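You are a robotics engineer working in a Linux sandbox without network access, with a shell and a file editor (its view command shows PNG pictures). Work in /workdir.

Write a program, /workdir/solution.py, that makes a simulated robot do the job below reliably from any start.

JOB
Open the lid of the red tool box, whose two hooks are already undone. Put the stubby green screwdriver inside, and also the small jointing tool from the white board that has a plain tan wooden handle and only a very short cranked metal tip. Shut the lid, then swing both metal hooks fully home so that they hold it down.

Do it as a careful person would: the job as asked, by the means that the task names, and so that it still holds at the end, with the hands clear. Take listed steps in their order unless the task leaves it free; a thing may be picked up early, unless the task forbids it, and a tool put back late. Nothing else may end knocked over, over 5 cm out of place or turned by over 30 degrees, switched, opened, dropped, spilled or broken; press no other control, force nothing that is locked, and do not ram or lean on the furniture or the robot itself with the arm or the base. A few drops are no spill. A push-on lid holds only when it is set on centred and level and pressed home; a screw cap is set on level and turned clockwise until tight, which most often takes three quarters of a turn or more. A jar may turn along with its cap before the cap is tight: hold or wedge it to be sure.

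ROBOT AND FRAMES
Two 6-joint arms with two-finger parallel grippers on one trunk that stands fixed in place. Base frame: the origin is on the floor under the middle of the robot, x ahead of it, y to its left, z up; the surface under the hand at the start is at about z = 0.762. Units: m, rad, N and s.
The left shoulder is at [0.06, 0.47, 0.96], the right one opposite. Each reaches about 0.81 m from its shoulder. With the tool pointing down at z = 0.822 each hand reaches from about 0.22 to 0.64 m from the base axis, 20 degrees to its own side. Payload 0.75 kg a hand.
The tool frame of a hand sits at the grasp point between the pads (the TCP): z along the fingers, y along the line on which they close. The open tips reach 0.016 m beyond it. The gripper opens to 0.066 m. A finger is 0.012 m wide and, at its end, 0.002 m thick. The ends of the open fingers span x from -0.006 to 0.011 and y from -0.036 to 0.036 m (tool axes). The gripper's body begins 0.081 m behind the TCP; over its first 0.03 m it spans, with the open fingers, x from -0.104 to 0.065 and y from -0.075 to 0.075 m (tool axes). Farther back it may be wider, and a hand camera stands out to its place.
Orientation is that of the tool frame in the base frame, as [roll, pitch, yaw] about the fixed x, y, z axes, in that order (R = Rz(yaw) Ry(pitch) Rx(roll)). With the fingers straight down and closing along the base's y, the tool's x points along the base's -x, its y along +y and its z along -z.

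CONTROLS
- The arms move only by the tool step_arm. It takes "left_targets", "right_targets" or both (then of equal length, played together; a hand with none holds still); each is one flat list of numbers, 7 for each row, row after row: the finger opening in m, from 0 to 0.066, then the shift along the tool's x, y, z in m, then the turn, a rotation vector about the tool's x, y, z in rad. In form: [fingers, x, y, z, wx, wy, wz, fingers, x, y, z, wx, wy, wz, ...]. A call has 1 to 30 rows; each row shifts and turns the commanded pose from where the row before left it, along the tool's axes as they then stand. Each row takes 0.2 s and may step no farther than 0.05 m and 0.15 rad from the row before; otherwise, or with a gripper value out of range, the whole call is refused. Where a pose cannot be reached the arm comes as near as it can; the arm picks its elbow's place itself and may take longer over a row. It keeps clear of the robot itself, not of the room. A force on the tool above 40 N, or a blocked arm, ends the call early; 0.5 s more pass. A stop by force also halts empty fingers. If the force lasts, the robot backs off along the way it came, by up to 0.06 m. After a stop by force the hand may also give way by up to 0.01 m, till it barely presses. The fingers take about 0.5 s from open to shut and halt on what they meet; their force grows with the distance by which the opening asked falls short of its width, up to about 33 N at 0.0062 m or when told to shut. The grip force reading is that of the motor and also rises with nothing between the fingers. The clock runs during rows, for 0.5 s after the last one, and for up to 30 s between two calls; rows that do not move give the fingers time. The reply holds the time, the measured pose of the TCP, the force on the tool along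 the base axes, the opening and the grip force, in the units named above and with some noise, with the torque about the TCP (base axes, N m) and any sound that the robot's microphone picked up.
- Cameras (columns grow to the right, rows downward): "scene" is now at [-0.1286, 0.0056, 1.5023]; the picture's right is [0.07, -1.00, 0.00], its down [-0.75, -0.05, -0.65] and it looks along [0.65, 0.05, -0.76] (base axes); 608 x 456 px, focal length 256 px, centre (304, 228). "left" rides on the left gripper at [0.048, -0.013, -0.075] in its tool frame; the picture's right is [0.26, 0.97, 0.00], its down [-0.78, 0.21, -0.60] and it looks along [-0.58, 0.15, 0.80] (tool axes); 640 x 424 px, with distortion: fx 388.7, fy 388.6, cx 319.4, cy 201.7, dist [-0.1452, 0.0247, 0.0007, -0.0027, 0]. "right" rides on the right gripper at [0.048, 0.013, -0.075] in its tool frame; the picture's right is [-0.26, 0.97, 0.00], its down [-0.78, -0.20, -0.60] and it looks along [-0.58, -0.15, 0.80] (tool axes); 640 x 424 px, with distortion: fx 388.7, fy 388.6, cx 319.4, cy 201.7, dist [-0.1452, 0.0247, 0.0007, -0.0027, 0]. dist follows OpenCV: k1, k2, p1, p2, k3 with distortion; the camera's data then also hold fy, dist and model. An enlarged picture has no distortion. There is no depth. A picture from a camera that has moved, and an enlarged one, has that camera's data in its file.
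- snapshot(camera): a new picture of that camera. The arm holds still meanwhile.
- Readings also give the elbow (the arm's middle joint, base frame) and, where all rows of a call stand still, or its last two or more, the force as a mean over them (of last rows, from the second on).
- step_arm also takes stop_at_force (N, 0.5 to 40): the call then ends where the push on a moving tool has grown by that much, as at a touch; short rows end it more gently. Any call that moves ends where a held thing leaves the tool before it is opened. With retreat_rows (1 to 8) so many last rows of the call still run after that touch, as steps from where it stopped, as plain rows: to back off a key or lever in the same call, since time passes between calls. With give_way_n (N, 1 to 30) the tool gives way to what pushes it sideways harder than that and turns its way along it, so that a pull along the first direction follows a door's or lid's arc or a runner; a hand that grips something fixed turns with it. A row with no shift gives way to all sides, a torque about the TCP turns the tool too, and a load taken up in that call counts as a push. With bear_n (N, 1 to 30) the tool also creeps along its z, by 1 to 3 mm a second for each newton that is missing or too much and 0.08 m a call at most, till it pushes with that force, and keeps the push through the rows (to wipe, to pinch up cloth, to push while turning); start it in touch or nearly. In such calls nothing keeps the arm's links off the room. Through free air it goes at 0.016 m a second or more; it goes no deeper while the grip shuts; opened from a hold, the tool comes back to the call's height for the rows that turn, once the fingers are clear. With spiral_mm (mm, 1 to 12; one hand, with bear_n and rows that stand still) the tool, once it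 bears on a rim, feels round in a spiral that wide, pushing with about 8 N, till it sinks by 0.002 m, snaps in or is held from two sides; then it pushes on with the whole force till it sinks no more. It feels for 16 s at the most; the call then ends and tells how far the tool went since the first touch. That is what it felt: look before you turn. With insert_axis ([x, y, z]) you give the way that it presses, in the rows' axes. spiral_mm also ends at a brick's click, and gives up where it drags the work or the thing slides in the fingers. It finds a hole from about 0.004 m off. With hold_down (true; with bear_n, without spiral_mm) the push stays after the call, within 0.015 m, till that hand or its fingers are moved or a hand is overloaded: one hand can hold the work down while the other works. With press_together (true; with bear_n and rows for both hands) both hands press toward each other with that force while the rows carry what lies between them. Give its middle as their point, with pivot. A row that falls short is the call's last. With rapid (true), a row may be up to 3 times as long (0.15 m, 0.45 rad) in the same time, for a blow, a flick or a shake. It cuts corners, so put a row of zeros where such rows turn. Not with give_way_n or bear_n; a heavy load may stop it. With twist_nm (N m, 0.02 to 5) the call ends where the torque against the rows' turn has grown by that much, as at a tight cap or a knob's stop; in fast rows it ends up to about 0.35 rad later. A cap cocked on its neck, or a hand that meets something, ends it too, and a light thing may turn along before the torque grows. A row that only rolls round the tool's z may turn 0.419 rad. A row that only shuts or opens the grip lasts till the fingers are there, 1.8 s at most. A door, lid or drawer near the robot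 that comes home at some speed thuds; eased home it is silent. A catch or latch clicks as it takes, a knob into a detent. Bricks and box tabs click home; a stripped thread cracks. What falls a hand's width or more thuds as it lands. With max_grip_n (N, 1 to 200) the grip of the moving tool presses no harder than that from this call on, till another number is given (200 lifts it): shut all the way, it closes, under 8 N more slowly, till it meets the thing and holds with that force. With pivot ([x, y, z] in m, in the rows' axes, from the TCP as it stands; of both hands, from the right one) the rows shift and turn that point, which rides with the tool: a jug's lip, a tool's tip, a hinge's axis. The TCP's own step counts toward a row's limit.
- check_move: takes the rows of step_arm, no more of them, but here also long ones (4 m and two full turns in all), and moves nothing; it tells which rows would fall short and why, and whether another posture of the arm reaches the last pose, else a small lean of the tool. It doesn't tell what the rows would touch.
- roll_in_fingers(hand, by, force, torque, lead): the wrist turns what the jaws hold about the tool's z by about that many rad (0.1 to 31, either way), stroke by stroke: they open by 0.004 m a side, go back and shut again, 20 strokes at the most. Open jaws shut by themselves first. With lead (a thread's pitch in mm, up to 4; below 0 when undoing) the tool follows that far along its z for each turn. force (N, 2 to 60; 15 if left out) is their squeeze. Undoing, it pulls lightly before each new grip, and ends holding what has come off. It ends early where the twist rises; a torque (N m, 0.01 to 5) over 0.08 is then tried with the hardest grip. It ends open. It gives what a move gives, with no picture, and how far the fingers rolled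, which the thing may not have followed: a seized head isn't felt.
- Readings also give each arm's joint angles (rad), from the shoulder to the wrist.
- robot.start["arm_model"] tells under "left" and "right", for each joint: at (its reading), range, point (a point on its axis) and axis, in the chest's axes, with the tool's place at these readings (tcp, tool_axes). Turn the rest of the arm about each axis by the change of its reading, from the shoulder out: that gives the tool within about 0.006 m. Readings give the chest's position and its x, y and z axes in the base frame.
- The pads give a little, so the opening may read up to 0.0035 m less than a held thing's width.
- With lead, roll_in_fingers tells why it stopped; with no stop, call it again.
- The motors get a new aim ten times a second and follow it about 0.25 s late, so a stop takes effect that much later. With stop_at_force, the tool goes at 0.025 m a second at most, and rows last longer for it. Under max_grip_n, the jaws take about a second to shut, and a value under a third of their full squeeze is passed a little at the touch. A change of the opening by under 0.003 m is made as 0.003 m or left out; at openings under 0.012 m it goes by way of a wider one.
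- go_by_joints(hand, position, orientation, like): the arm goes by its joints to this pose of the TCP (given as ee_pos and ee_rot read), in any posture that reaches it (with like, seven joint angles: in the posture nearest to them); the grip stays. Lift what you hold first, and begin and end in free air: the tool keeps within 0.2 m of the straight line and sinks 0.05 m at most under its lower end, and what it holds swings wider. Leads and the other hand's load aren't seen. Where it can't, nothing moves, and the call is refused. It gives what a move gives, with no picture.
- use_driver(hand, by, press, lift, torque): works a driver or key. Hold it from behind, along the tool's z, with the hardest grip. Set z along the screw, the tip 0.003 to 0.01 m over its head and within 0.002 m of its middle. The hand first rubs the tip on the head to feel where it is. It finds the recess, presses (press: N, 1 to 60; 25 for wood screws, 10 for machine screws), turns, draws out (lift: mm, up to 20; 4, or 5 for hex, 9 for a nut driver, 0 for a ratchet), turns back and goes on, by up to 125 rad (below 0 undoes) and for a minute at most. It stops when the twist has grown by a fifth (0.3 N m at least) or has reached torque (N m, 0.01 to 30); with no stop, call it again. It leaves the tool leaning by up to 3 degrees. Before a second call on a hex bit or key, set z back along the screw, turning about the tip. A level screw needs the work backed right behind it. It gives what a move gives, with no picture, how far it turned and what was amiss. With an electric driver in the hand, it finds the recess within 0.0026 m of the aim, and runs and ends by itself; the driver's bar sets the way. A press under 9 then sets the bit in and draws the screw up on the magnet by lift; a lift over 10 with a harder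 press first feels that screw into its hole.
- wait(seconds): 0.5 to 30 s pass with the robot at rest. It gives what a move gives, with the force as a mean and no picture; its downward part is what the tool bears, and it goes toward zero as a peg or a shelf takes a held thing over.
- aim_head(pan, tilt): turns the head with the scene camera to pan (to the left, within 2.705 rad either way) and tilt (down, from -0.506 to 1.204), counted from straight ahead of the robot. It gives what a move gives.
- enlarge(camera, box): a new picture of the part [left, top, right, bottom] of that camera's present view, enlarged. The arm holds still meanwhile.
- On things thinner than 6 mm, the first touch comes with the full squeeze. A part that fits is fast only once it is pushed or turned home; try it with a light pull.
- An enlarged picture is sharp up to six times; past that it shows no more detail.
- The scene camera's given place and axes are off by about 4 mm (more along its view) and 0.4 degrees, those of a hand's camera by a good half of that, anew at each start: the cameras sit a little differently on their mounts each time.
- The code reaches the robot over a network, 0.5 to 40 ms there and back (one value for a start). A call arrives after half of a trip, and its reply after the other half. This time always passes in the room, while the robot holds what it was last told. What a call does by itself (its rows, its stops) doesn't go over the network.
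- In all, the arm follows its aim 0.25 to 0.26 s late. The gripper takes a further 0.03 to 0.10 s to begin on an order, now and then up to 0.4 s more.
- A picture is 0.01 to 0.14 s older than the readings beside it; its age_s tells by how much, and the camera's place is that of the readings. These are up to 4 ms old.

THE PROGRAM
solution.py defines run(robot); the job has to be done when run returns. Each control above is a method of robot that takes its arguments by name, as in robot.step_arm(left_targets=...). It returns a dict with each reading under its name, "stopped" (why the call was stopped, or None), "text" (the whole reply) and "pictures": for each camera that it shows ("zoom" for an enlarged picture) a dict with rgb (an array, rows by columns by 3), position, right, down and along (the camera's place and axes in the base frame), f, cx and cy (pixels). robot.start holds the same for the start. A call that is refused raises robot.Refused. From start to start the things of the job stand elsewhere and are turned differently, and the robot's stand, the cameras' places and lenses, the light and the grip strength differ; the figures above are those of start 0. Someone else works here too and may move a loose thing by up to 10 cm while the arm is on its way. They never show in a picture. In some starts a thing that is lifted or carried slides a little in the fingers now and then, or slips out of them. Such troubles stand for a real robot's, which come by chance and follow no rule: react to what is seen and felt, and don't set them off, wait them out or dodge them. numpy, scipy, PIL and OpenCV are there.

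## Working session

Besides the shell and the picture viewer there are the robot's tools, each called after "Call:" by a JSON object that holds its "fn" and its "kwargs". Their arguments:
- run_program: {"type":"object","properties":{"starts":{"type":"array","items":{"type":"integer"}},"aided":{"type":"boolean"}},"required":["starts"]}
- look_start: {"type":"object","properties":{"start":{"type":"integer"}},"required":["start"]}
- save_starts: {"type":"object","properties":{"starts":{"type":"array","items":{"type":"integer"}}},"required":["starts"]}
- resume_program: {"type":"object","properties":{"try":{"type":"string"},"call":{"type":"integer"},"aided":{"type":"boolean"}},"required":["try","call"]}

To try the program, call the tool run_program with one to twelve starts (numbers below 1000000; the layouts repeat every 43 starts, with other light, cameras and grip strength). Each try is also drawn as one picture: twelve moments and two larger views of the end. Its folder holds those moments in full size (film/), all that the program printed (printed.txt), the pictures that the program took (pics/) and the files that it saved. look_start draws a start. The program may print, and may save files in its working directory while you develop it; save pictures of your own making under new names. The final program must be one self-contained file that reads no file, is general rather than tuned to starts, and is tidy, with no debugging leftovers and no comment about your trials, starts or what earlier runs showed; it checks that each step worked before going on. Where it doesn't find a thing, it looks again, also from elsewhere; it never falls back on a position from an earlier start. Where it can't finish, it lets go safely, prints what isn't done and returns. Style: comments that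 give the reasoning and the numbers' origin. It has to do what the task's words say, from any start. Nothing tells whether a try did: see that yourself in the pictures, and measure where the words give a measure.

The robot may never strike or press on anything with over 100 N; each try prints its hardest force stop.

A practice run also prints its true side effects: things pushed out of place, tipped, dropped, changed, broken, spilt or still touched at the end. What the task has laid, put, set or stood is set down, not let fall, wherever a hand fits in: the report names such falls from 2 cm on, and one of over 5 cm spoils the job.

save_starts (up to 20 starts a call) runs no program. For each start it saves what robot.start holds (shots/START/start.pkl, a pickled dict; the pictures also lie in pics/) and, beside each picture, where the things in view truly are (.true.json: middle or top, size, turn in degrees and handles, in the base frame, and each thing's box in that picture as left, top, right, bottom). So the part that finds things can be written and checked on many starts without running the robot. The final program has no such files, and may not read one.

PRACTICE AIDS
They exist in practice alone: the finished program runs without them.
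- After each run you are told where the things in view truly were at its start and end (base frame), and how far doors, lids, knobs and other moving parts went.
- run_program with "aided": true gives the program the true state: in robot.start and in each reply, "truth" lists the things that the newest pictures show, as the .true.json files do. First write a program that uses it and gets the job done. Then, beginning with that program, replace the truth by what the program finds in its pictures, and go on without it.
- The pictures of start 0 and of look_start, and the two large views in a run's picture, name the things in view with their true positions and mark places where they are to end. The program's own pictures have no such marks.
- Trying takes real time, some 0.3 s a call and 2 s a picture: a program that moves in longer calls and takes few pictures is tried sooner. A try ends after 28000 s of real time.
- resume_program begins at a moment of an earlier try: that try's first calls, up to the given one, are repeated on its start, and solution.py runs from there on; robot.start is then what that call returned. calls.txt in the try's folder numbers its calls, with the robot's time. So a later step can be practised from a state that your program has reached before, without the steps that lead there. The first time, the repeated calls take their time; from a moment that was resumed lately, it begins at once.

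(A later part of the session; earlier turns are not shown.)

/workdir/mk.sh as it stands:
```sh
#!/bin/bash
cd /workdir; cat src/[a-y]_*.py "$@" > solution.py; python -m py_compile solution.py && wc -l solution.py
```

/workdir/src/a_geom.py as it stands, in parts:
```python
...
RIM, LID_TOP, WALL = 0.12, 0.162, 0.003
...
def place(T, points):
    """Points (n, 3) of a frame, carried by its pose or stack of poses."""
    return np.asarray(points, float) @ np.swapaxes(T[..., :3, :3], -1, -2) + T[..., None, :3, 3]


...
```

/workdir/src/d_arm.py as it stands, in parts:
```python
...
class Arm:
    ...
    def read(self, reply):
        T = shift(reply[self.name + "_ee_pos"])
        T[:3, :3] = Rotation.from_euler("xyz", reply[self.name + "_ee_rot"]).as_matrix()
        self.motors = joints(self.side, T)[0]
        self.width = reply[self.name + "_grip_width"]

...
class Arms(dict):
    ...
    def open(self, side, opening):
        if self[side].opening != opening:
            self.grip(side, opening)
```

```bash
cd /workdir; cat src/e_things.py dev/z_log.py dev/lib.py
```

```text
# ---------------------------------------------------------------- the other things on the bench
def search_tin(picture, around=None):
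    """The best match for the tin's outline, as (score, place): anywhere, or around a place."""
    a = degrees(0, 350, 10)
    rim = np.c_[TIN_R * np.cos(a), TIN_R * np.sin(a), 0 * a + TIN_TOP]
    if around is None:
        x, y = grid(np.arange(0.26, 0.62, 0.007), np.arange(-0.55, 0.55, 0.007))
    else:
        x, y = grid(*(middle + np.linspace(-0.015, 0.015, 21) for middle in around))
    feet = np.c_[x, y, 0 * x][:, None]
    across = TIN_R * unit(np.cross(feet - picture.eye, Z))
    heights = np.outer(np.linspace(TABLE + 0.02, TIN_TOP - 0.02, 9), Z)
    flanks = np.concatenate([feet + across + heights, feet - across + heights], 1)
    maps = picture.edge_maps(2 if around is None else 1)
    score = (picture.edge_strength(maps, feet + rim, unit(np.cross(Z, rim))).mean(1)
             + picture.edge_strength(maps, flanks, Z).mean(1)) / 2
    return score.max(), feet[score.argmax(), 0, :2]


def bench_edge(picture, solids):
    """The x of the bench's near edge: the farthest long line across it, else the robot's deck."""
    maps = picture.edge_maps(1)
    y = np.arange(-0.4, 0.7, 0.005)
    for x in np.arange(0.36, 0.22, -0.003):
        points = np.c_[0 * y + x, y, 0 * y + TABLE]
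        points = points[(clearance(points[:, None], 0.05, solids) > 0) & picture.shows(points)]
        if len(points) > 20 and np.median(picture.edge_strength(maps, points, Y)) > 0.55:
            break
    return x


# The parts of a tool's likeness.  There are two flanks, up to three bands of skin and up to two
# pieces of metal.  BEYOND is where the metal would go on if it were a longer tool's.
BEYOND, BUTT, FLANK, SKIN, METAL = 0, 1, 2, 4, 7


def tool_rings(tool):
    """A tool as rings: centre, axis, radius, the normal's share along and across, and the part."""
    rings = []
    for a, b in zip(np.array(tool.outline), np.array(tool.outline[1:])):
        way, count = unit(b - a), int(np.ceil(np.linalg.norm(b - a) / (0.15 * tool.half)))
        rings += [(x, 0, 0, *X, r, -way[1], way[0], BUTT if x < -0.85 * tool.half else FLANK)
                  for x, r in a + np.outer(np.arange(count) + 0.5, b - a) / count]
    pieces = list(enumerate(zip(np.array(tool.metal), np.array(tool.metal[1:])), METAL))
    for part, (a, b) in pieces + [(BEYOND, pieces[-1][1])]:
        rings += [(*(a + t * (b - a)), 0, *unit(b - a), 0, METAL_R, 0, 1, part)
                  for t in ((1.2, 1.35, 1.5) if part == BEYOND else np.linspace(0.2, 0.92, 5))]
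    return np.hsplit(np.array(rings), [3, 6, 7, 8, 9])


def likeness(parts):
    """One score, 0 to 1, from those of the parts (first axis).  The weakest count most."""
    parts[BEYOND] = 1 - parts[BEYOND]
    return (np.maximum(parts, 0.01) ** -2).mean(0) ** -0.5


class ToolSearch:
    """Looks for a tool in a picture, within a radius of a point and at that point's height.

    The picture is redrawn as from above, a millimetre to the pixel.  Slopes are those of the
    brightness's logarithm, so that they are alike in light and in shade.
    """
    PIXEL = 0.001

    def __init__(self, picture, tool, middle, radius):
        self.tool, self.middle, self.radius = tool, middle, radius
        self.top = picture.from_above(middle, radius + 2 * tool.half + 0.06, self.PIXEL)
        tone = cv2.GaussianBlur(np.log(np.float32(self.top.rgb) + 15), (0, 0), 0.7)
        gx, gy = (cv2.Sobel(tone, -1, *d) / 8 for d in ((1, 0), (0, 1)))
        xx, xy, yy = ((a * b).mean(2) for a, b in ((gx, gx), (gx, gy), (gy, gy)))
        ways = np.float32([(np.cos(a), np.sin(a)) for a in degrees(0, 165, 15)])
        slopes = [np.sqrt(np.abs(xx * c * c + 2 * xy * c * s + yy * s * s)) for c, s in ways]
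        edges = []
        for k, way in enumerate(ways):     # an edge is steeper than what lies beside it
            beside = sum(cv2.warpAffine(slopes[k], np.c_[np.eye(2), step * way], xx.shape[::-1])
                         for step in (-2.5, 2.5))
            sharp = np.maximum(slopes[k] - slopes[k - 6] - 0.45 * beside, 0)
            edges.append(sharp / (sharp + 0.015))
        if tool is SCREWDRIVER:
            # Green ends and a grey middle.  The lamps are blue and orange, so green is told
            # against the mean of red and blue.
            red, green, blue = np.moveaxis(cv2.blur(tone, (3, 3)), 2, 0)
            tint = np.minimum(green - (red + blue) / 2 - 0.08, green - red + 0.15)
            skin = [np.clip(tint / 0.12, 0, 1), np.clip(1 - tint / 0.12, 0, 1)]
        else:
            # Shaded across, as it is round, and plain along, where the others are speckled.
            soft = [cv2.blur(slope, (5, 5)) for slope in slopes]
            skin = [soft[k] / (soft[k] + 0.01) / (1 + (soft[k - 6] / 0.012) ** 2) for k in range(12)]
        # What speaks for the tool at each pixel, with edges allowed to lie 1 or 2 pixels off.
        # What isn't in sight counts about as much as a chance match.
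        self.maps = {}
        for slack in (1, 2):
            disc = cv2.getStructuringElement(cv2.MORPH_ELLIPSE, (2 * slack + 1,) * 2)
            maps = [cv2.blur(cv2.dilate(edge, disc), (3, 3)) for edge in edges] + skin
            self.maps[slack] = np.where(self.top.free > 0.99, maps, np.float32(0.3))

    def probes(self, states):
        """Where each state is looked up, as (map, row, column), and each part's weights."""
        tool, top, poses = self.tool, self.top, lying(self.tool, states)
        centre, axis, radius, along, across, part = tool_rings(tool)
        sight = unit(centre - place(inv(poses), [top.eye]))
        ahead = (sight * axis).sum(-1, keepdims=True)
        away = unit(sight - ahead * axis)
        side = np.cross(axis, away)
        # The outline lies where the surface's normal is square to the line of sight.
        cos = np.clip(-along * ahead / (across * np.sqrt(1 - ahead ** 2)), -1, 1)
        radials = [cos * away + s * np.sqrt(1 - cos ** 2) * side for s in (-1, 1)]
        points = [centre + radius * radial for radial in radials]
        ways = [np.cross(along * axis + across * radial, sight) for radial in radials]
        parts = [part[:, 0], part[:, 0] + (part[:, 0] == FLANK)]
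        body = (radius[:, 0] > 0.7 * tool.radius) & (np.abs(centre[:, 0]) < 0.045)
        band = np.digitize(centre[body, 0], (-0.019, 0.015)) * (tool is SCREWDRIVER)
        for s in (-0.55, 0, 0.55):
            points.append((centre + radius * (s * side - np.sqrt(1 - s * s) * away))[:, body])
            ways.append(0 * points[-1] + X)
            parts.append(SKIN + band)
        uv, normal = top.normals(place(poses, np.hstack(points)),
                                 np.hstack(ways) @ np.swapaxes(poses[:, :3, :3], 1, 2))
        layers, skin = direction_bins(normal), np.s_[:, 2 * len(centre):]
        layers[skin] = 12 + (np.tile(band % 2, 3) if tool is SCREWDRIVER else layers[skin])
        u, v = np.moveaxis(np.clip(np.rint(uv).astype(int), 0, len(top.rgb) - 1), -1, 0)
        weights = np.hstack(parts) == np.unique(np.hstack(parts))[:, None]
        return (layers, v, u), np.float32(weights / weights.sum(1, keepdims=True))

    def matches(self, yaws, overs, count=1):
        """The best few matches as (score, state), the best first.  Tries every third pixel."""
        yaw, over = grid(yaws, overs)
        states = np.c_[np.tile(self.middle, (len(yaw), 1)), yaw, over]
        probes, weights = self.probes(states)
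        n, found = int(self.radius / self.PIXEL), []
        for state, *own in zip(states, *probes):
            values = [self.maps[2][k, v - n:v + n:3, u - n:u + n:3] for k, v, u in zip(*own)]
            scores = likeness(np.tensordot(weights, values, 1))
            v, u = np.unravel_index(scores.argmax(), scores.shape)
            found.append((scores.max(), state + self.PIXEL * np.r_[3 * u - n, n - 3 * v, 0, 0, 0]))
        best = []
        for _, state in best_first(found):
            if all(np.linalg.norm((state - other) * [1, 1, 1, 0.05, 1]) > 0.02 for other in best):
                best.append(state)
        return best_first(self.refine(state) for state in best[:count])

    def refine(self, state):
        """Improves a match by a random search that narrows in rounds."""
        random = np.random.default_rng(0)
        states = state[None]
        for slack, spread in ((2, 1), (2, 0.6), (1, 0.4), (1, 0.2)):
            steps = spread * random.normal(size=(150, 5)) * [0.002, 0.002, 0, 0.04, 0]
            states = np.r_[states, np.resize(states, steps.shape) + steps]
            probes, weights = self.probes(states)
            scores = likeness(weights @ self.maps[slack][probes].T)
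            states = states[np.argsort(-scores)[:10]]
        return scores.max(), states[0]


def best_first(options):
    return sorted(options, key=lambda option: -option[0])


# ======== development only: logging ========
import pickle, time, traceback
LOG = []; WHAT = ['']; TRUTH = {}; CALLS = [0]
np.set_printoptions(precision=3, suppress=True, linewidth=160)
def _note(*a):
    with open('notes.txt', 'a') as f: f.write('[%d] ' % CALLS[0] + ' '.join(str(x) for x in a) + '\n')
_print = print; note = _note
def print(*a): _note(*a); _print(*a)
class Spy:
    def __init__(s, r): s.r = r; s.start = r.start; s.Refused = r.Refused; s.eat(r.start)
    def eat(s, rep):
        for t in rep.get('truth') or []:
            old = TRUTH.get(t['name']); TRUTH[t['name']] = t; t['call'] = CALLS[0]
            if old and 'centre' in t and t['name'] not in ('tool box lid',) and 'hook' not in t['name'] and np.linalg.norm(np.subtract(old['centre'], t['centre'])) > 0.006: _note('  truth', t['name'], old['centre'], '->', t['centre'], t.get('yaw'))
    def __getattr__(s, n):
        def f(**k):
            CALLS[0] += 1; rep = getattr(s.r, n)(**k); s.eat(rep)
            if rep.get('stopped'): _note('STOPPED', rep['stopped'])
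            for l in rep['text'].split('\n'):
                if any(w in l for w in ('sound', 'heard', 'hear', 'short')): _note('TEXT', l[:200])
            if n == 'step_arm':
                s.last = rep
                F = max(np.linalg.norm(rep[h + '_force']) for h in ('left', 'right'))
                if F > 30: _note('force', round(F))
            return rep
        return f
def _wrap(cls, name, fmt=None):
    old = getattr(cls, name)
    def f(self, *a, **k):
        t = time.process_time()
        if not fmt: WHAT[0] = name + ''.join(' ' + x.name for x in a if hasattr(x, 'name')); _note('>', name, *[getattr(x, 'name', x) for x in a if not isinstance(x, (np.ndarray, Plan))])
        r = old(self, *a, **k)
        if fmt: fmt(self, r, *a, **k)
        return r
    setattr(cls, name, f)
def _dev(self, p, data, camera):
    LOG.append(dict(call=CALLS[0], data={k: v for k, v in data.items() if k != 'rgb'}, jpg=cv2.imencode('.png', data['rgb'])[1], camera=camera, motors=p.motors, pose=p.pose, x=self.estimate.x.copy(), P=self.estimate.P.copy(), free=np.packbits(p.free > 0.99), lid=self.lid, truth=dict(TRUTH), places={t.name: p for t, p in self.places.items()}, tin=self.tin, held=self.held and (self.held.tool.name, self.held.side, self.held.grasp), hands={s: (a.pose, a.width) for s, a in self.arms.items()}, box=self.box, what=WHAT[0]))
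    p.entry = LOG[-1]
def _learn(self, ok, p):
    e = ''
    if 'tool box' in TRUTH: e = ((self.box[:2, 3] - TRUTH['tool box']['centre'][:2]) * 1000).round(1), 'lid', TRUTH['tool box lid']['now']
    p.entry['pose'] = p.pose; p.entry['box'] = self.box
    _note('  learn', p.camera, ok, np.round(getattr(self.estimate, 'support', 0), 2), 'box', self.estimate.x[:2].round(4), np.degrees(self.estimate.x[2]).round(1), e); self.estimate.support = 0
_wrap(Job, 'develop', _dev); _wrap(Job, 'learn', _learn)
_wrap(Arms, 'settle', lambda s, r, side, *a, **k: _note('  settle', side, round(r * 1000, 1)))
for n in ('survey', 'open_lid', 'shut_lid', 'pick', 'put', 'find', 'shut_hook', 'slide_box', 'calibrate', 'stow', 'take_handle', 'hook_angle'): _wrap(Job, n)
_run = run
def run(robot):
    try: _run(Spy(robot))
    except Exception: _print(traceback.format_exc()[-700:]); _note(traceback.format_exc())
    finally: pickle.dump(LOG, open('log.pkl', 'wb')); _note('cpu', round(time.process_time()))
import sys,time,pickle,glob,json,os
exec(''.join(open(f).read() for f in sorted(glob.glob('/workdir/src/[a-y]_*.py'))))
from util import true_box,start_truth,montage,label,loadpic
np.set_printoptions(precision=3,suppress=True,linewidth=160)
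def boxT(s):
    c,B=true_box(s);T=shift(c);T[:3,:3]=B;return T
def things(s):
    T=start_truth(s);a=T['stubby screwdriver']['centre']
    return shift(a)@turn(2,-np.pi/2)@shift([-0.0215,0,0.0005]),shift([a[0]+0.294,a[1]-0.643,0.791])@turn(2,np.radians(67))@shift([-0.0155,0.0275,0]),a[:2]
def motors_of(r,side):
    T=shift(r[NAME[side]+'_ee_pos']);T[:3,:3]=Rotation.from_euler('xyz',r[NAME[side]+'_ee_rot']).as_matrix();return joints(side,T)[0]
def mkpic(data,cam,r):
    p=Picture(data,cam,motors_of(r,cam) if cam else None)
    b=[arm_balls(s,motors_of(r,s),r[NAME[s]+'_grip_width']) for s in(LEFT,RIGHT)];p.mask(*(np.concatenate(x) for x in zip(*b)));return p
def dots(im,p,P,col=(0,255,0),r=1):
    for u,v in p.pixels(P):cv2.circle(im,(int(u*16),int(v*16)),r*12,col,-1,cv2.LINE_AA,4)
def show(p):
    im=p.rgb.copy();im[cv2.morphologyEx(np.uint8(p.free>0.99),cv2.MORPH_GRADIENT,np.ones((2,2)))>0]=(0,255,255);return im
note=lambda *a:None
def entries(run):
    return pickle.load(open(glob.glob(f'/workdir/runs/{run}/log.pkl')[0],'rb'))
def epic(e):
    d=dict(e['data']);d['rgb']=cv2.imdecode(e['jpg'],1);p=Picture(d,e['camera'],e['motors']);p.pose=e['pose']
    h,w=p.free.shape;p.free=np.unpackbits(e['free'])[:h*w].reshape(h,w).astype(np.float32);return p
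def truepose(e,tool):
    if tool is SCREWDRIVER:
        t=e['truth']['stubby screwdriver'];return shift(t['centre'])@turn(2,np.radians(t['yaw']))@shift([-0.0195,0,0.0005])
    t=e['truth']['short jointer'];return shift(t['centre'])@turn(2,np.radians(t['yaw']))@shift([-0.02,0.0173,-0.001])@turn(2,-0.089)
def topview(p,T,hx,hy,res):
    A,B=np.meshgrid(np.arange(*hx,res),-np.arange(*hy,res))
    return sample(p.rgb,p.pixels(place(T,np.c_[A.ravel(),B.ravel(),0*A.ravel()]))).reshape(*A.shape,3)
```

```bash
cd /workdir; sed -n 1,340p src/f_job.py
```

```text
# ---------------------------------------------------------------- the job
SLIDE, LID, ENDS = "slide", "lid", (-1, 1)         # pieces of work are named by these, by a tool or by a hook's end
Held = namedtuple("Held", "tool side grasp way_back opening")
# A tool in full sight scores over SURE; other tools, edges and shadows seldom reach LIKELY.
LIKELY, SURE = 0.46, 0.52
SQUEEZE = 0.025                    # how far beyond their plan the hands aim to hold the box


class Unseen(Trouble):
    """No camera can be brought to a place."""


def holds(tool, width):
    """Whether the fingers stand as they do on a tool's handle, which tapers."""
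    return -0.009 < width - 2 * tool.radius < 0.006


def nearest_first(places, point):
    return sorted(places, key=lambda entry: np.linalg.norm(entry[0][:2] - point[:2]))


class Job:
    def __init__(self, robot):
        self.robot = robot
        self.estimate = Estimate()
        self.arms = Arms(robot, self.estimate)
        self.overview = Picture(robot.start["pictures"]["scene"], HEAD, None)
        self.home = None                   # where the box belongs
        self.last_seen = None              # where it stood, unless the hands have slid it since
        self.tin = self.edge = None
        self.calibrated = False
        self.lid = 0
        self.places = {}                   # of the tools outside the box, as last seen
        self.lost = {}                     # where those were last whose place isn't known
        self.misses = dict.fromkeys(TOOLS, 0)
        self.stowed = {}                   # of those laid in it, in its frame
        self.held = None
        self.pushes = dict.fromkeys(ENDS, 0)
        self.hooked = set()
        self.way_out = []                  # the moves that take the hands safely off their work

    @property
    def box(self):
        return self.estimate.box

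    # ------------------------------------------------------------ what is in the way
    def room(self, weight=1, but=None):
        """The solids beside the box.  The weight is for when a hand is to come close to them."""
        tin = [] if self.tin is None else tin_solids(self.tin, weight)
        tools = [tool_solid(tool, pose) for tool, pose in self.places.items() if tool is not but]
        return BODY + tin + tools + [slab(TABLE, weight)]

    def room_for(self, tool, box):
        """What a hand that stows a tool has to mind."""
        return self.room(3, tool) + [tool_solid(t, box @ pose) for t, pose in self.stowed.items()]

    def obstacles(self, side):
        """All that a travelling arm keeps off.  The clutter on the board is under 70 mm high."""
        box = [] if self.home is None else box_solids(self.box, self.lid)
        return self.room() + [slab(TABLE + 0.07)] + box + arm_solids(-side, self.arms[-side].q)

    # ------------------------------------------------------------ getting about
    def travel(self, side, pose):
        arm = self.arms[side]
        way = plan_travel(side, arm.q, joints(side, pose)[0], arm.opening, self.obstacles(side),
                          arm.load)
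        if way is None:
            raise Trouble(f"the {arm.name} arm finds no free way")
        self.arms.play({side: way}, FAST)

    def park(self, *sides):
        """Takes hands up and aside, out of the scene camera's sight of the bench."""
        for side in sides or NAME:
            rest = shift([0.28, -0.55 * side, 1.16]) @ DOWN
            if apart(self.arms[side].pose, rest)[0] > 0.05:
                self.travel(side, rest)

    def approach(self, side, path, opening):
        """Goes to the first pose of a path at the box and looks.  Returns the path, corrected."""
        before = self.box
        self.arms.open(side, opening)
        self.travel(side, path[0])
        self.check_box(self.look(side))
        if apart(before, self.box)[0] > 0.015:
            raise Trouble("the box has been moved")
        return self.box @ inv(before) @ path

    def letting_go(self, side, opening, path):
        return [partial(self.arms.open, side, opening),
                partial(self.arms.follow, side, path, 2 * SLOW)]

    def leave(self, way_out=None):
        """Takes the hands off their work.  If that is interrupted, a further call goes on."""
        self.way_out = way_out or self.way_out
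        while self.way_out:
            self.way_out[0]()
            del self.way_out[0]

    # ------------------------------------------------------------ looking
    def develop(self, data, camera):
        picture = Picture(data, camera, self.arms[camera].motors if camera else None)
        picture.pose = self.estimate.camera(picture)
        balls = [arm_balls(side, arm.q, arm.width, arm.load) for side, arm in self.arms.items()]
        picture.mask(*(np.concatenate(part) for part in zip(*balls)))
        return picture

    def look(self, side):
        return self.develop(self.robot.snapshot(camera=NAME[side])["pictures"][NAME[side]], side)

    def zoom(self, point, radius):
        """The scene camera's enlarged picture of what lies within this radius of a point."""
        size = np.array(self.overview.rgb.shape[1::-1])
        half = radius * self.overview.focal[0] / np.linalg.norm(point - self.overview.eye)
        half = np.minimum(half * size / size[1], size / 2)
        middle = np.clip(self.overview.pixels(np.asarray(point)), half, size - half)
        frame = [int(round(value)) for value in np.r_[middle - half, middle + half]]
        return self.develop(self.robot.enlarge(camera="scene", box=frame)["pictures"]["zoom"], HEAD)

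    def view(self, side, target, distance, wish=-Z, near=None):
        """Takes a hand's camera to see a point, and looks."""
        arm = self.arms[side]
        plan = plan_view(target, distance, wish, side, arm.mount, arm.q if near is None else near,
                         self.obstacles(side))
        if not plan:
            raise Unseen(f"the {arm.name} camera can't be brought to look")
        self.arms.open(side, OPEN)
        self.travel(side, plan.path[0])
        return self.look(side)

    def side_for(self, point):
        """The arm on a point's side; the other one makes way."""
        side = LEFT if point[1] > 0 else RIGHT
        self.park(-side)
        return side

    def learn(self, picture):
        tin = [] if self.tin is None else tin_solids(self.tin)
        return self.estimate.learn(picture, self.lid, BODY[:1] + tin)

    def check_box(self, picture):
        """Refines the box's pose from a hand's picture, or else from the scene camera's."""
        if not self.learn(picture) and not self.learn(self.zoom(self.box[:3, 3] + 0.1 * Z, 0.27)):
            raise Trouble("the box is not where it was")

    def survey(self):
        """Finds out where the box and the tin stand, and whether the box is open."""
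        self.park()
        self.find_box()
        self.find_tin()
        if self.home is None:
            self.find_front()
            self.home = self.box
        elif self.last_seen is not None and apart(self.last_seen, self.box)[0] > 0.025:
            self.home = self.box @ inv(self.last_seen) @ self.home     # someone else has moved it
        self.last_seen = self.box

    def find_box(self):
        if self.home is not None:
            picture = self.zoom(self.box[:3, 3] + 0.1 * Z, 0.29)
            self.lid = lid_seen(picture, self.box)
            self.estimate.loosen_box(0.004)
            if self.learn(picture):
                return
        picture = self.zoom([0.42, 0, TABLE + 0.1], 0.4)
        _, x, y, yaw, self.lid = max((*search_box(picture, angle), angle)
                                     for angle in ((0,) if self.home is None else (0, LID_OPEN)))
        before = self.box
        if self.home is not None and not self.lid and np.cos(yaw - yaw_of(before)) < 0:
            yaw += np.pi
        self.estimate.set_box(on_bench(x, y, yaw), 0.01)
        if not self.learn(picture):
            self.estimate.set_box(before, 0.01)
            raise Trouble("the tool box is not to be seen")

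    def find_front(self):
        """Turns the box's frame so that its x points to the side with the hooks."""
        self.estimate.x[2] += np.pi * (self.box[0, 0] > 0)
        picture = self.zoom(place(self.box, [[HALF_W, 0, 0.1]])[0], 0.17)
        self.learn(picture)
        scores = [hook_scores(picture, self.box, end) for end in ENDS]
        note("front", [(float(s.max().round(2)), float(np.median(s).round(2)), int(s.argmax() - 10)) for s in scores])
        self.estimate.x[2] -= np.pi * (np.mean([s.max() - np.median(s) for s in scores]) < 0.12)

    def find_tin(self):
        """Finds the tin, the one tall thing beside the box, and the bench's near edge."""
        picture = self.zoom([0.42, 0.1, TABLE + 0.1], 0.4)
        score, tin = search_tin(picture, search_tin(picture)[1])
        if self.tin is None or score > 0.7:        # else the open lid hides it
            self.tin = tin
        self.edge = self.edge or bench_edge(picture, box_solids(self.box, self.lid) + tin_solids(tin))
        note("tin", score, tin, self.edge)

    def calibrate(self):
        """Shows the box to each hand's camera from two postures, to learn that arm's offsets."""
        for side in NAME:
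            middle = self.box[:3, 3] + 0.1 * Z
            inward = unit((middle - shoulder(side)) * [1, 1, 0])
            for wish in (0.7 * inward - Z, 0.5 * np.cross(inward, Z) * side - 0.2 * inward - Z):
                self.check_box(self.view(side, middle - 0.04 * inward, 0.33, wish))
            self.park(side)
        self.calibrated = True

    # ------------------------------------------------------------ the lid
    def take_handle(self, side, path):
        path = self.approach(side, path, BAR_OPENING)
        self.way_out[:0] = self.letting_go(side, BAR_OPENING, path[1::-1])
        self.arms.move(side, between(path[0], path[1], 0.6))
        self.arms.settle(side, path[1])
        if not 0.005 < self.arms.grip(side, 0, 20) < 0.017:
            raise Trouble("the fingers missed the lid's handle")
        return path

    def lowering(self, side, path):
        """The moves that ease the lid home by its handle and let go; path begins where it is held."""
        return [partial(self.arms.follow, side, path[:-1], ease=0.025),
                *self.letting_go(side, BAR_OPENING, path[-2:])]

    def raising(self, side, swing):
        """The moves that carry the lid to wide open on the forked fingers and draw them off."""
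        return [partial(self.arms.follow, side, swing[2:-1], ease=0.015),
                partial(self.arms.follow, side, swing[-2:], 2 * SLOW)]

    def lid_plans(self):
        """Plans for the handle and the fork, with their paths in the box's frame."""
        ease, *plans = plan_lid(self.box, self.room())
        if ease < -0.5:
            raise Trouble("the lid is out of reach")
        return [plan and plan._replace(path=inv(self.box) @ plan.path) for plan in plans]

    def open_lid(self):
        handle, fork = self.lid_plans()
        path = self.take_handle(handle.side, self.box @ handle.path)
        self.way_out = self.lowering(handle.side, path[-2::-1])
        self.arms.move(handle.side, path[2:-1], ease=0 if fork else 0.015)
        self.estimate.loosen_box(0.002)
        way_out = self.letting_go(handle.side, BAR_OPENING, path[-2:])
        if fork:
            self.lid = RELAY
            self.arms.settle(handle.side, path[-2], 0.003)
            swing = self.approach(fork.side, self.box @ fork.path, OPEN)
            self.way_out[:0] = self.letting_go(fork.side, OPEN, swing[2::-1])
            self.arms.move(fork.side, between(swing[0], swing[1], 0.4))
            self.arms.move(fork.side, swing[1:3])
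            way_out += [partial(self.park, handle.side), *self.raising(fork.side, swing)]
        self.leave(way_out)
        self.lid = LID_OPEN

    def shut_lid(self):
        handle, fork = self.lid_plans()
        way_out = []
        if fork:
            swing = self.approach(fork.side, self.box @ fork.path[::-1], OPEN)[::-1]
            self.way_out = self.raising(fork.side, swing)
            self.arms.move(fork.side, between(swing[-1], swing[-2], 0.4))
            self.arms.move(fork.side, swing[-2:1:-1])
            self.arms.settle(fork.side, swing[2], 0.003)
            self.lid = RELAY
            self.estimate.loosen_box(0.002)
            way_out = [partial(self.arms.follow, fork.side, swing[2::-1]),
                       partial(self.park, fork.side)]
        path = self.take_handle(handle.side, self.box @ handle.path[::-1])
        self.leave(way_out + self.lowering(handle.side, path[1:]))
        self.lid = 0

    # ------------------------------------------------------------ the tools
    def sweep(self, tool):
        """Pictures of all places where a tool may lie, each with a middle and a radius to search.

        The scene camera comes first.  Then the hands look, beginning where the tool was last, or
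        else where the box hides the board from the scene camera.
        """
        low = (TABLE + BOARD_TOP) / 2 + tool.radius
        on_tin = np.r_[self.tin, TIN_TOP + tool.radius]
        sight = self.box[:3, 3] + LID_TOP * Z - self.overview.eye
        hint = self.lost.get(tool, self.overview.eye + sight * (low - self.overview.eye[2]) / sight[2])
        tiles = [(np.array([0.52, y, low]), 0.28) for y in (-0.4, 0, 0.4)]
        spots = [(point, 0.17) for point in
                 np.array(grid((0.31, 0.49, 0.67), np.linspace(-0.6, 0.6, 7), [low])).T]
        spots += [(point, 0.12) for point in
                  place(self.box, [(0, y, WALL + tool.radius) for y in (-0.1, 0.1) if self.lid])]
        self.park()
        for middle, radius in [(on_tin, TIN_R)] * (tool is SCREWDRIVER) + nearest_first(tiles, hint):
            yield self.zoom(middle, radius + 0.04), middle, radius
        for middle, radius in nearest_first(spots + [(on_tin, TIN_R)], hint):
            with suppress(Unseen):
                yield self.view(self.side_for(middle), middle, 0.36), middle, radius

    def find(self, tool):
        """A tool's pose, or None.  A likely match is checked at once, doubtful ones at the end."""
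        doubtful = []
        for picture, middle, radius in self.sweep(tool):
            search = ToolSearch(picture, tool, middle, radius)
            for score, state in search.matches(degrees(0, 355, 5), tool.overs, 3):
                note("  match", picture.camera, round(float(score), 2), state)
                if score > LIKELY:
                    score, pose = self.confirm(tool, picture.eye, state)
                    if score > SURE:
                        return pose
                doubtful.append((score, picture.eye, state))
        checked = best_first(self.confirm(tool, *match[1:]) for match in best_first(doubtful)[:4])
        return checked[0][1] if checked and checked[0][0] > LIKELY else None

    def confirm(self, tool, eye, state):
        """Looks at a match from another side.  Returns its score and its pose.

        The two lines of sight cross at the tool, which tells what it lies on.
        """
        first = unit(state[:3] - eye)
        aside = unit(first * [1, 1, 0] + 1e-6)
        try:
            picture = self.view(self.side_for(state[:3]), state[:3], 0.26, -Z - 0.5 * aside)
        except Unseen:
            return 0, None
        search = ToolSearch(picture, tool, state[:3], 0.04)
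        score, state = search.matches(state[3] + degrees(-20, 20, 5), tool.overs, 2)[0]
        second = unit(state[:3] - picture.eye)
        reach = np.linalg.lstsq(np.c_[second, -first], eye - picture.eye, rcond=None)[0][0]
        # The crossing errs by a few millimetres, mostly upward, and tells little where the lines
        # are nearly parallel.
        height = picture.eye[2] + reach * second[2] if first @ second < 0.96 else state[2]
        state[:3] += second * (self.rest_height(tool, state, height) - state[2]) / second[2]
        note("  confirm", round(float(score), 2), state, round(height, 4), np.degrees(np.arccos(first @ second)).round())
        return score, lying(tool, state)

    def rest_height(self, tool, point, height):
        """The height of a tool's axis: on the level that fits a measured height, if one does."""
        ground = TABLE + WALL * self.in_box(point)
        levels = np.array([ground, BOARD_TOP, TIN_TOP]) + tool.radius
        level = levels[levels < height + 0.006].max(initial=levels[0])
        return level if height - level < 0.012 else height - 0.004

    def in_box(self, point):
        x, y, z = place(inv(self.box), [point[:3]])[0]
        return abs(x) < HALF_W and abs(y) < HALF_L and z < RIM / 2

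    def spot(self, tool, picture, least):
        """Corrects a tool's place from a hand's picture, where it should score at least so much."""
        self.learn(picture)
```

```bash
cd /workdir; sed -n 340,661p src/f_job.py
```

```text
        self.learn(picture)
        pose = self.places[tool]
        search = ToolSearch(picture, tool, pose[:3, 3], 0.013)
        score, state = search.matches(yaw_of(pose) + degrees(-10, 10, 5), [pose[2, 2] < 0])[0]
        note("  spot", round(float(score), 2), state, ((state[:3] - pose[:3, 3]) @ pose[:3, :3] * 1000).round(1))
        if score < least:
            self.lose(tool, pose)
            raise Trouble(f"the {tool.name} is not where it was")
        self.places[tool] = lying(tool, state)

    def lose(self, tool, pose):
        self.places.pop(tool, None)
        self.lost[tool] = pose[:3, 3]

    def stow_plan(self, tool, box, enough=0.012):
        """After a miss the fingers try another site, as something may lie beside the first."""
        site = (0, 0.5, -0.5)[self.misses[tool] % 3]
        return plan_stow(tool, self.places[tool], box, self.room_for(tool, box), site, enough)

    def pick(self, tool, plan):
        side, arm, pose = plan.side, self.arms[plan.side], self.places[tool]
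        path, near = inv(pose) @ plan.path, joints(side, plan.path[0])[0]
        self.spot(tool, self.view(side, pose[:3, 3], 0.25, near=near), 0.42)
        # The nearer pictures show only a part of the tool, but from much the posture of the
        # grip, so that the arm's own error cancels.
        self.travel(side, self.places[tool] @ path[0])
        self.spot(tool, self.look(side), 0.37)
        self.way_out = [partial(self.arms.follow, side, self.places[tool] @ path[1::-1], 2 * SLOW)]
        self.arms.settle(side, self.places[tool] @ path[1], 0.004)
        self.spot(tool, self.look(side), 0.33)
        pose = self.places[tool]
        path = pose @ path
        self.lose(tool, pose)
        self.misses[tool] += 1
        self.way_out = self.letting_go(side, plan.opening, path[2::-1])
        self.arms.open(side, plan.opening)
        self.arms.settle(side, between(path[1], path[2], 0.25))
        self.arms.lower(side, path[2:3])
        width = self.arms.grip(side, 0)
        note("grip", tool.name, width)
        if not holds(tool, width):
            raise Trouble(f"the fingers missed the {tool.name}")
        self.misses[tool] -= 1
        grasp = grasp_of(pose, arm.pose)
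        arm.load = tool_balls(tool, inv(grasp))
        self.held = Held(tool, side, grasp, np.array([path[3], path[1], arm.pose]), plan.opening)
        self.leave([partial(self.arms.follow, side, path[2:], 2 * SLOW)])

    def check_grip(self):
        """Tells whether a tool is still between the fingers, and forgets it if it isn't."""
        if self.held:
            arm = self.arms[self.held.side]
            if not holds(self.held.tool, self.arms.grip(arm.side, 0)):
                self.lose(self.held.tool, arm.pose)
                self.held = arm.load = None
        return bool(self.held)

    def lay(self, way, opening):
        """Lowers the held tool along a way, from the first pose of it, and lets go."""
        tool, side, grasp = self.held[:3]
        arm = self.arms[side]
        self.way_out = [partial(self.arms.follow, side, way[::-1], 2 * SLOW)]
        self.arms.settle(side, way[0], 0.005)
        self.arms.lower(side, way[1:], 1.5 * SLOW)
        if not self.check_grip():
            raise Trouble(f"the {tool.name} has slipped out of the fingers")
        laid = arm.pose @ inv(grasp)
        self.held = arm.load = None
        self.lost[tool] = laid[:3, 3]
        self.leave(self.letting_go(side, opening, way[::-1]))
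        return laid

    def put(self):
        """Lays the held tool in the box, and looks that it is there."""
        tool, side, grasp, way_back, opening = self.held
        if self.in_box(way_back[-1, :3, 3]):       # it had fallen in: it is only set down afresh
            laid = self.put_back()
        else:
            plan = self.lid and plan_put(tool, grasp, self.box, self.room_for(tool, self.box), side)
            if not plan:
                self.put_back()
                raise Trouble(f"the {tool.name} can't be laid in the box as it was held")
            laid = self.lay(self.approach(side, plan.path[::-1], 0), plan.opening)
        self.stowed[tool] = inv(self.box) @ laid
        middle = np.r_[laid[:2, 3], TABLE + WALL + tool.radius]
        picture = self.view(side, middle, 0.3)
        self.learn(picture)
        score, state = ToolSearch(picture, tool, middle, 0.08).matches(degrees(0, 355, 5),
                                                                       tool.overs, 3)[0]
        note("  inside", round(float(score), 2), state)
        pose = lying(tool, state) if score > LIKELY else self.find(tool)
        if pose is None:
            print(f"The {tool.name} was laid on the box's floor, but is not to be seen there.")
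        elif self.in_box(pose[:3, 3]):
            self.stowed[tool] = inv(self.box) @ pose
        else:
            del self.stowed[tool]
            self.places[tool] = pose
            raise Trouble(f"the {tool.name} has not stayed in the box")

    def put_back(self):
        self.travel(self.held.side, self.held.way_back[0])
        return self.lay(self.held.way_back, self.held.opening)

    def stow(self, tool):
        fallen_in = self.in_box(self.places[tool][:3, 3])
        if not fallen_in and self.make_room((tool,), ()):
            return
        _, plan = self.stow_plan(tool, self.box)
        if fallen_in and (not plan or self.misses[tool] > 2):      # no hand fits in there
            self.stowed[tool] = inv(self.box) @ self.places.pop(tool)
        elif plan:
            self.pick(tool, plan)
            self.put()
        else:
            self.lose(tool, self.places[tool])
            raise Trouble(f"no hand can both take the {tool.name} and lay it in the box")

    # ------------------------------------------------------------ the hooks
    def hook_angle(self, end):
        """Measures a hook's angle, with the scene camera if that faces it, else with a hand's."""
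        target = place(self.box, [[HALF_W + 0.01, end * (HOOK_Y + 0.015), HOOK_Z + 0.03]])[0]
        if self.box[0, 0] < 0:
            self.park()
            picture = self.zoom(target, 0.12)
        else:
            side = LEFT if end * self.box[1, 1] > 0 else RIGHT
            self.park(-side)
            picture = self.view(side, target, 0.2, -self.box[:3, 0] - Z)
        self.learn(picture)
        scores = hook_scores(picture, self.box, end)
        note("hook", end, scores.max().round(2), np.median(scores).round(2), scores.argmax() - 10)
        return np.radians(scores.argmax() - 10)

    def shut_hook(self, end):
        plan = plan_hook(self.box, self.room(), end)
        if not plan:
            raise Trouble("a hook is out of reach")
        side = plan.side
        path = self.approach(side, plan.path, HOOK_OPENING)
        inward = -end * self.box[:3, 1]
        back = shift(-0.012 * inward) @ path[-1]
        self.way_out = [partial(self.arms.follow, side, path[::-1])]
        self.arms.move(side, between(path[0], path[1], 0.4))
        self.arms.settle(side, path[1], 0.003)
        self.arms.move(side, path[2:-1])
        self.pushes[end] += 1
        beyond = 0.005 + 0.003 * self.pushes[end]
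        self.arms.move(side, [path[-1], shift(beyond * inward) @ path[-1]], pressing=True)
        note("hook pressed", (self.arms[side].pose[:3, 3] - path[-1, :3, 3]) @ self.box[:3, :3] * 1000)
        self.leave([partial(self.arms.move, side, [back, back @ slide(2, -0.06)], 2 * SLOW)])
        self.estimate.loosen_box(0.003)
        if self.hook_angle(end) > np.radians(6):
            raise Trouble("a hook is not fully home")
        self.hooked.add(end)

    # ------------------------------------------------------------ sliding the box
    def ease(self, box, work):
        """The merit of the best way to do a piece of work with the box standing here."""
        if work == SLIDE:
            return plan_slide(self.box, box, self.lid, self.room())[0] + 0.003
        if work == LID:
            return plan_lid(box, self.room())[0]
        if work in ENDS:
            return merit(plan_hook(box, self.room(), work))
        return self.stow_plan(work, box, 0.008)[0]

    def stands(self, overhang):
        """Free places for the box, as (how far its outline has to go, pose), the nearest first.

        They reach no farther out than the box did at first, as the board lies beyond it.
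        """
        x, y, yaw = grid(np.arange(0.3, 0.45, 0.02), self.home[1, 3] + np.arange(-0.15, 0.1, 0.03),
                         degrees(-40, 40, 10) + np.pi * (self.box[0, 0] < 0))
        boxes = on_bench(x, y, yaw)
        patch = np.array(grid(np.linspace(-1, 1, 9), np.linspace(-1, 1, 17), [1])).T
        outline = patch[np.abs(patch[:, :2]).max(1) == 1] * [HALF_W, HALF_L, 0.03]
        then = place(boxes, outline)
        free = ((clearance(then, 0, self.room()[:-1]) > 0.012) & (x - HALF_W > self.edge - overhang)
                & (then[..., 0].max(1) < place(self.home, outline)[:, 0].max() + 0.005))
        far = np.linalg.norm(then - place(self.box, outline), axis=2).mean(1)
        return sorted(zip(far[free], boxes[free]), key=lambda stand: stand[0])

    def make_room(self, now, later):
        """Slides the box if the work at hand goes badly where it stands.  Tells whether it did.

        A place is worth the least merit of that work, up to 11 mm, less 6 mm for each slide that
        it takes (to get there, and for the later work) and 2 mm for each 0.1 m of the way.
        """
        def worth(box, works, cost, to_beat):
            least = 0.011
            cost += 0.006 * any(self.ease(box, work) < 0.005 for work in later)
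            for work in works:
                if least - cost > to_beat:
                    least = min(least, self.ease(box, work))
            return least - cost

        best, goal = worth(self.box, now, 0, -2), None
        for far, stand in self.stands(0.02 if self.lid or LID in now else 0.06):
            cost = 0.006 + 0.02 * far
            if 0.011 - cost > best:
                best, goal = max((best, goal), (worth(stand, (SLIDE, *now), cost, best), stand),
                                 key=lambda option: option[0])
        if goal is not None and best > -0.5:
            self.slide_box(goal)
        return goal is not None and best > -0.5

    def restore_box(self):
        """Slides the box back to where it belongs, or as far that way as the hands can follow."""
        for share in (1, 0.9, 0.8, 0.65, 0.5):
            goal = between(self.box, self.home, share)
            if self.ease(goal, SLIDE) > 0.003:
                return self.slide_box(goal)
        raise Trouble("the box can't be slid back")

    def slide_box(self, goal):
        _, plans = plan_slide(self.box, goal, self.lid, self.room())
        if not all(plans.values()):
            raise Trouble("the box's ends are out of reach")
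        first = self.box
        for plan in plans.values():
            self.arms.grip(plan.side, 0, 10)
            self.travel(plan.side, plan.path[0])
        self.check_box(self.zoom(self.box[:3, 3] + 0.1 * Z, 0.27))
        if apart(first, self.box)[0] > 0.008:
            raise Trouble("the box has been moved")
        ways = np.array([between(first, goal, t) for t in (0, 0, 1 / 3, 2 / 3, 1, 1)])[:, :3, 1]

        lead = {end: np.zeros(3) for end in ENDS}

        def together(steps, depth, pace=SLOW, pressing=True):
            self.arms.play({plan.side: self.arms[plan.side].along(
                shift(lead[end] * (depth > 0) - end * depth * ways[steps]) @ plan.path[steps])
                for end, plan in plans.items()}, pace, pressing)
            note("slide", [((self.arms[p.side].pose[:3, 3] - p.path[steps[-1], :3, 3]) @ between(first, goal, np.clip((steps[-1] - 1) / 3, 0, 1))[:3, :3] * 1000).round(1) for p in plans.values()])

        def make_up(step):
            """The squeeze and the drag bend the soft arms aside; the commands lead by that much."""
            lag = {end: plan.path[step, :3, 3] - self.arms[plan.side].pose[:3, 3]
                   for end, plan in plans.items()}
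            squeeze = (lag[1] - lag[-1]) @ ways[step] / 2 * ways[step]
            for end in ENDS:
                lead[end] += np.clip(lag[end] - end * squeeze, -0.015, 0.015)

        def let_go():
            for end, plan in plans.items():
                pose = shift(0.02 * end * ways[2]) @ self.arms[plan.side].pose
                self.arms.move(plan.side, [pose, slide(2, 0.04) @ pose], 2 * SLOW)

        self.way_out = [let_go]
        together([1], 0, pressing=False)
        self.last_seen = None
        together([1], SQUEEZE)
        self.estimate.set_box(goal, 0.015)
        for made, steps in ((1, [2, 3, 4]), (4, [4])):
            make_up(made)
            together(steps, SQUEEZE, SLOW / 2)
        together([4], 0)
        self.leave([partial(together, [5], 0, pressing=False)])
        note("goal", goal[:2, 3], np.degrees(yaw_of(goal)))

    # ------------------------------------------------------------ the order of things
    def advance(self):
        """Looks how things stand and does the next step.  Tells whether all is done."""
        self.check_grip()
        self.leave()
        if self.held:
            self.put()
        self.survey()
        missing = tuple(tool for tool in TOOLS if tool not in self.stowed)
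        undone = tuple(end for end in ENDS if end not in self.hooked)
        unplaced = [tool for tool in missing if tool not in self.places]
        if not self.calibrated:
            self.calibrate()
        elif unplaced:
            pose = self.find(unplaced[0])
            if pose is None:
                raise Trouble(f"the {unplaced[0].name} is not to be seen")
            self.places[unplaced[0]] = pose
        elif missing and not self.lid:
            if not self.make_room((LID, *missing), undone):
                self.open_lid()
        elif missing:
            self.stow(missing[0])
        elif self.lid:
            if not self.make_room((LID,), undone):
                self.shut_lid()
        elif undone:
            if not self.make_room(undone[:1], undone[1:]):
                self.shut_hook(undone[0])
        elif apart(self.box, self.home)[0] > 0.03 or apart(self.box, self.home)[1] > 0.3:
            self.restore_box()
        else:
            return True
        return False

    def give_up(self):
        """Sets down what is held, takes the hands away and says what is left to do."""
        for step in (self.leave, lambda: self.check_grip() and self.put_back(), self.leave, self.park):
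            with suppress(Trouble):
                step()
        left = [f"put the {tool.name} in the box" for tool in TOOLS if tool not in self.stowed]
        left += ["shut the lid"] * bool(left or self.lid)
        left += ["swing the hooks home"] * (len(self.hooked) < len(ENDS))
        print("Not done:", ", ".join(left or ["slide the box back to its place"]))


def run(robot):
    job = Job(robot)
    troubles = []
    for _ in range(70):                    # the job takes about a dozen steps if nothing goes amiss
        try:
            if job.advance():
                print("Both tools are in the box; the lid is shut and both hooks are home.")
                return
            troubles.append(None)
        except Trouble as trouble:
            print(f"Trying again, as {trouble}.")
            troubles.append(str(trouble))
            if troubles[-8:].count(troubles[-1]) > 3:
                break
    job.give_up()
```

Call:
{"fn": "run_program", "kwargs": {"starts": [51,86], "aided": true}}

```text
start 51: the program ran to its end; ended at 37 s after 17 calls; force stops 0; side effects: none; picture: runs/014_start51/film.png
truly, at the start (base frame, m): tool box lid middle [0.377, -0.083, 0.915], turned to -0.0 degrees (shut 0.0, open 105.0); stubby screwdriver middle [0.38, 0.31, 0.939], turned -90.0 degrees; tool box middle [0.377, -0.083, 0.822], turned -92.0 degrees; short jointer middle [0.674, -0.333, 0.792], turned 67.0 degrees; right tool box hook middle [0.268, -0.222, 0.869], turned to 50.3 degrees (shut 0.0, open 80.0); left tool box hook middle [0.277, 0.063, 0.869], turned to 50.3 degrees (shut 0.0, open 80.0); lid middle [0.38, 0.31, 0.921], turned -90.0 degrees; emulsion tin middle [0.38, 0.31, 0.84], turned -90.0 degrees
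truly, at the end (base frame, m): tool box lid middle [0.377, -0.083, 0.915], turned to -0.0 degrees (shut 0.0, open 105.0); stubby screwdriver middle [0.38, 0.31, 0.939], turned -90.0 degrees; tool box middle [0.377, -0.083, 0.822], turned -92.0 degrees; short jointer middle [0.674, -0.333, 0.792], turned 67.0 degrees; right tool box hook middle [0.268, -0.222, 0.869], turned to 50.3 degrees (shut 0.0, open 80.0); left tool box hook middle [0.277, 0.063, 0.869], turned to 50.3 degrees (shut 0.0, open 80.0); lid middle [0.38, 0.31, 0.921], turned -90.0 degrees; emulsion tin middle [0.38, 0.31, 0.84], turned -90.0 degrees
truly, parts that move: tool box lid turns from 0 (shut) to 105 (open) degrees: -0 at the start, -0 to -0 on the way, -0 at the end; right tool box hook turns from 0 (shut) to 80 (open) degrees: 50.3 at the start, 50.3 to 50.3 on the way, 50.3 at the end; left tool box hook turns from 0 (shut) to 80 (open) degrees: 50.3 at the start, 50.3 to 50.3 on the way, 50.3 at the end
y", line 1548, in find
    for picture, middle, radius in self.sweep(tool):
                                   ~~~~~~~~~~^^^^^^
  File "solution.py", line 1537, in sweep
    place(self.box, [(0, y, WALL + tool.radius) for y in (-0.1, 0.1) if self.lid])]
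    ~~~~~^^^^^^^^^^^^^^^^^^^^^^^^^^^^^^^^^^^^^^^^^^^^^^^^^^^^^^^^^^^^^^^^^^^^^^^^^
  File "solution.py", line 104, in place
    return np.asarray(points, float) @ np.swapaxes(T[..., :3, :3], -1, -2) + T[..., None, :3, 3]
           ~~~~~~~~~~~~~~~~~~~~~~~~~~^~~~~~~~~~~~~~~~~~~~~~~~~~~~~~~~~~~~~
ValueError: matmul: Input operand 1 has a mismatch in its core dimension 0, with gufunc signature (n?,k),(k,m?)->(n?,m?) (size 3 is different from 0)

start 86: the program ran to its end; ended at 38 s after 17 calls; force stops 0; side effects: none; picture: runs/014_start86/film.png
truly, at the start (base frame, m): tool box lid middle [0.407, 0.034, 0.915], turned to -0.0 degrees (shut 0.0, open 105.0); stubby screwdriver middle [0.38, 0.41, 0.939], turned -90.0 degrees; tool box middle [0.407, 0.034, 0.822], turned 73.0 degrees; short jointer middle [0.674, -0.233, 0.792], turned 67.0 degrees; lid middle [0.38, 0.41, 0.921], turned -90.0 degrees; emulsion tin middle [0.38, 0.41, 0.84], turned -90.0 degrees
truly, at the end (base frame, m): tool box lid middle [0.407, 0.034, 0.915], turned to -0.0 degrees (shut 0.0, open 105.0); stubby screwdriver middle [0.38, 0.41, 0.939], turned -90.0 degrees; tool box middle [0.407, 0.034, 0.822], turned 73.0 degrees; short jointer middle [0.674, -0.233, 0.792], turned 67.0 degrees; lid middle [0.38, 0.41, 0.921], turned -90.0 degrees; emulsion tin middle [0.38, 0.41, 0.84], turned -90.0 degrees
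truly, parts that move: tool box lid turns from 0 (shut) to 105 (open) degrees: -0 at the start, -0 to -0 on the way, -0 at the end
y", line 1548, in find
    for picture, middle, radius in self.sweep(tool):
                                   ~~~~~~~~~~^^^^^^
  File "solution.py", line 1537, in sweep
    place(self.box, [(0, y, WALL + tool.radius) for y in (-0.1, 0.1) if self.lid])]
    ~~~~~^^^^^^^^^^^^^^^^^^^^^^^^^^^^^^^^^^^^^^^^^^^^^^^^^^^^^^^^^^^^^^^^^^^^^^^^^
  File "solution.py", line 104, in place
    return np.asarray(points, float) @ np.swapaxes(T[..., :3, :3], -1, -2) + T[..., None, :3, 3]
           ~~~~~~~~~~~~~~~~~~~~~~~~~~^~~~~~~~~~~~~~~~~~~~~~~~~~~~~~~~~~~~~
ValueError: matmul: Input operand 1 has a mismatch in its core dimension 0, with gufunc signature (n?,k),(k,m?)->(n?,m?) (size 3 is different from 0)
```

```bash
cd /workdir; python - <<'E'
import re
p='src/f_job.py';s=open(p).read()
a='''        spots += [(point, 0.12) for point in
                  place(self.box, [(0, y, WALL + tool.radius) for y in (-0.1, 0.1) if self.lid])]
'''
b='''        inside = place(self.box, [(0, y, WALL + tool.radius) for y in (-0.1, 0.1)])
        spots += [(point, 0.12) for point in inside if self.lid]
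'''
assert a in s;open(p,'w').write(s.replace(a,b))
E
./mk.sh dev/z_log.py; cat runs/014_start51/notes.txt | head -30; ls runs/014_start51
```

```text
1969 solution.py
[0] > survey
[3]   learn 0 True [  0.7  270.     1.03] box [ 0.38  -0.089] -2.1 (array([ 2.9, -5.9]), 'lid', -0.0)
[4] tin 0.8320584 [0.378 0.303] 0.22199999999999986
[5]   learn 0 True [  0.78 405.     0.84] box [ 0.382 -0.088] 177.9 (array([ 4.9, -5.2]), 'lid', -0.0)
[5] front [(0.5299999713897705, 0.36000001430511475, 54), (0.47999998927116394, 0.28999999165534973, 55)]
[5] > calibrate
[7]   learn -1 True [  0.86 286.     0.93] box [ 0.38  -0.086] 178.0 (array([ 3.3, -2.6]), 'lid', -0.0)
[9]   learn -1 True [  0.88 240.     1.02] box [ 0.379 -0.086] 178.1 (array([ 2.4, -3.3]), 'lid', -0.0)
[12]   learn 1 True [  0.69 293.     1.28] box [ 0.378 -0.086] 178.0 (array([ 1.3, -3.5]), 'lid', -0.0)
[14]   learn 1 True [  0.74 222.     1.91] box [ 0.379 -0.086] 178.0 (array([ 1.7, -2.7]), 'lid', -0.0)
[15] > survey
[16] lid [1.07 0.72]
[16]   learn 0 True [  0.82 364.     0.47] box [ 0.378 -0.086] 178.1 (array([ 1.3, -2.7]), 'lid', -0.0)
[17] tin 0.8324803 [0.375 0.306] 0.22199999999999986
[17] > find screwdriver
[17] Traceback (most recent call last):
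  File "solution.py", line 1967, in run
    try: _run(Spy(robot))
         ~~~~^^^^^^^^^^^^
  File "solution.py", line 1907, in run
    if job.advance():
       ~~~~~~~~~~~^^
  File "solution.py", line 1870, in advance
    pose = self.find(unplaced[0])
  File "solution.py", line 1950, in f
    r = old(self, *a, **k)
  File "solution.py", line 1548, in find
    for picture, middle, radius in self.sweep(tool):
                                   ~~~~~~~~~~^^^^^^
  File "solution.py", line 1537, in sweep
calls.txt
film
film.png
log.pkl
notes.txt
pics
printed.txt
solution.py
```

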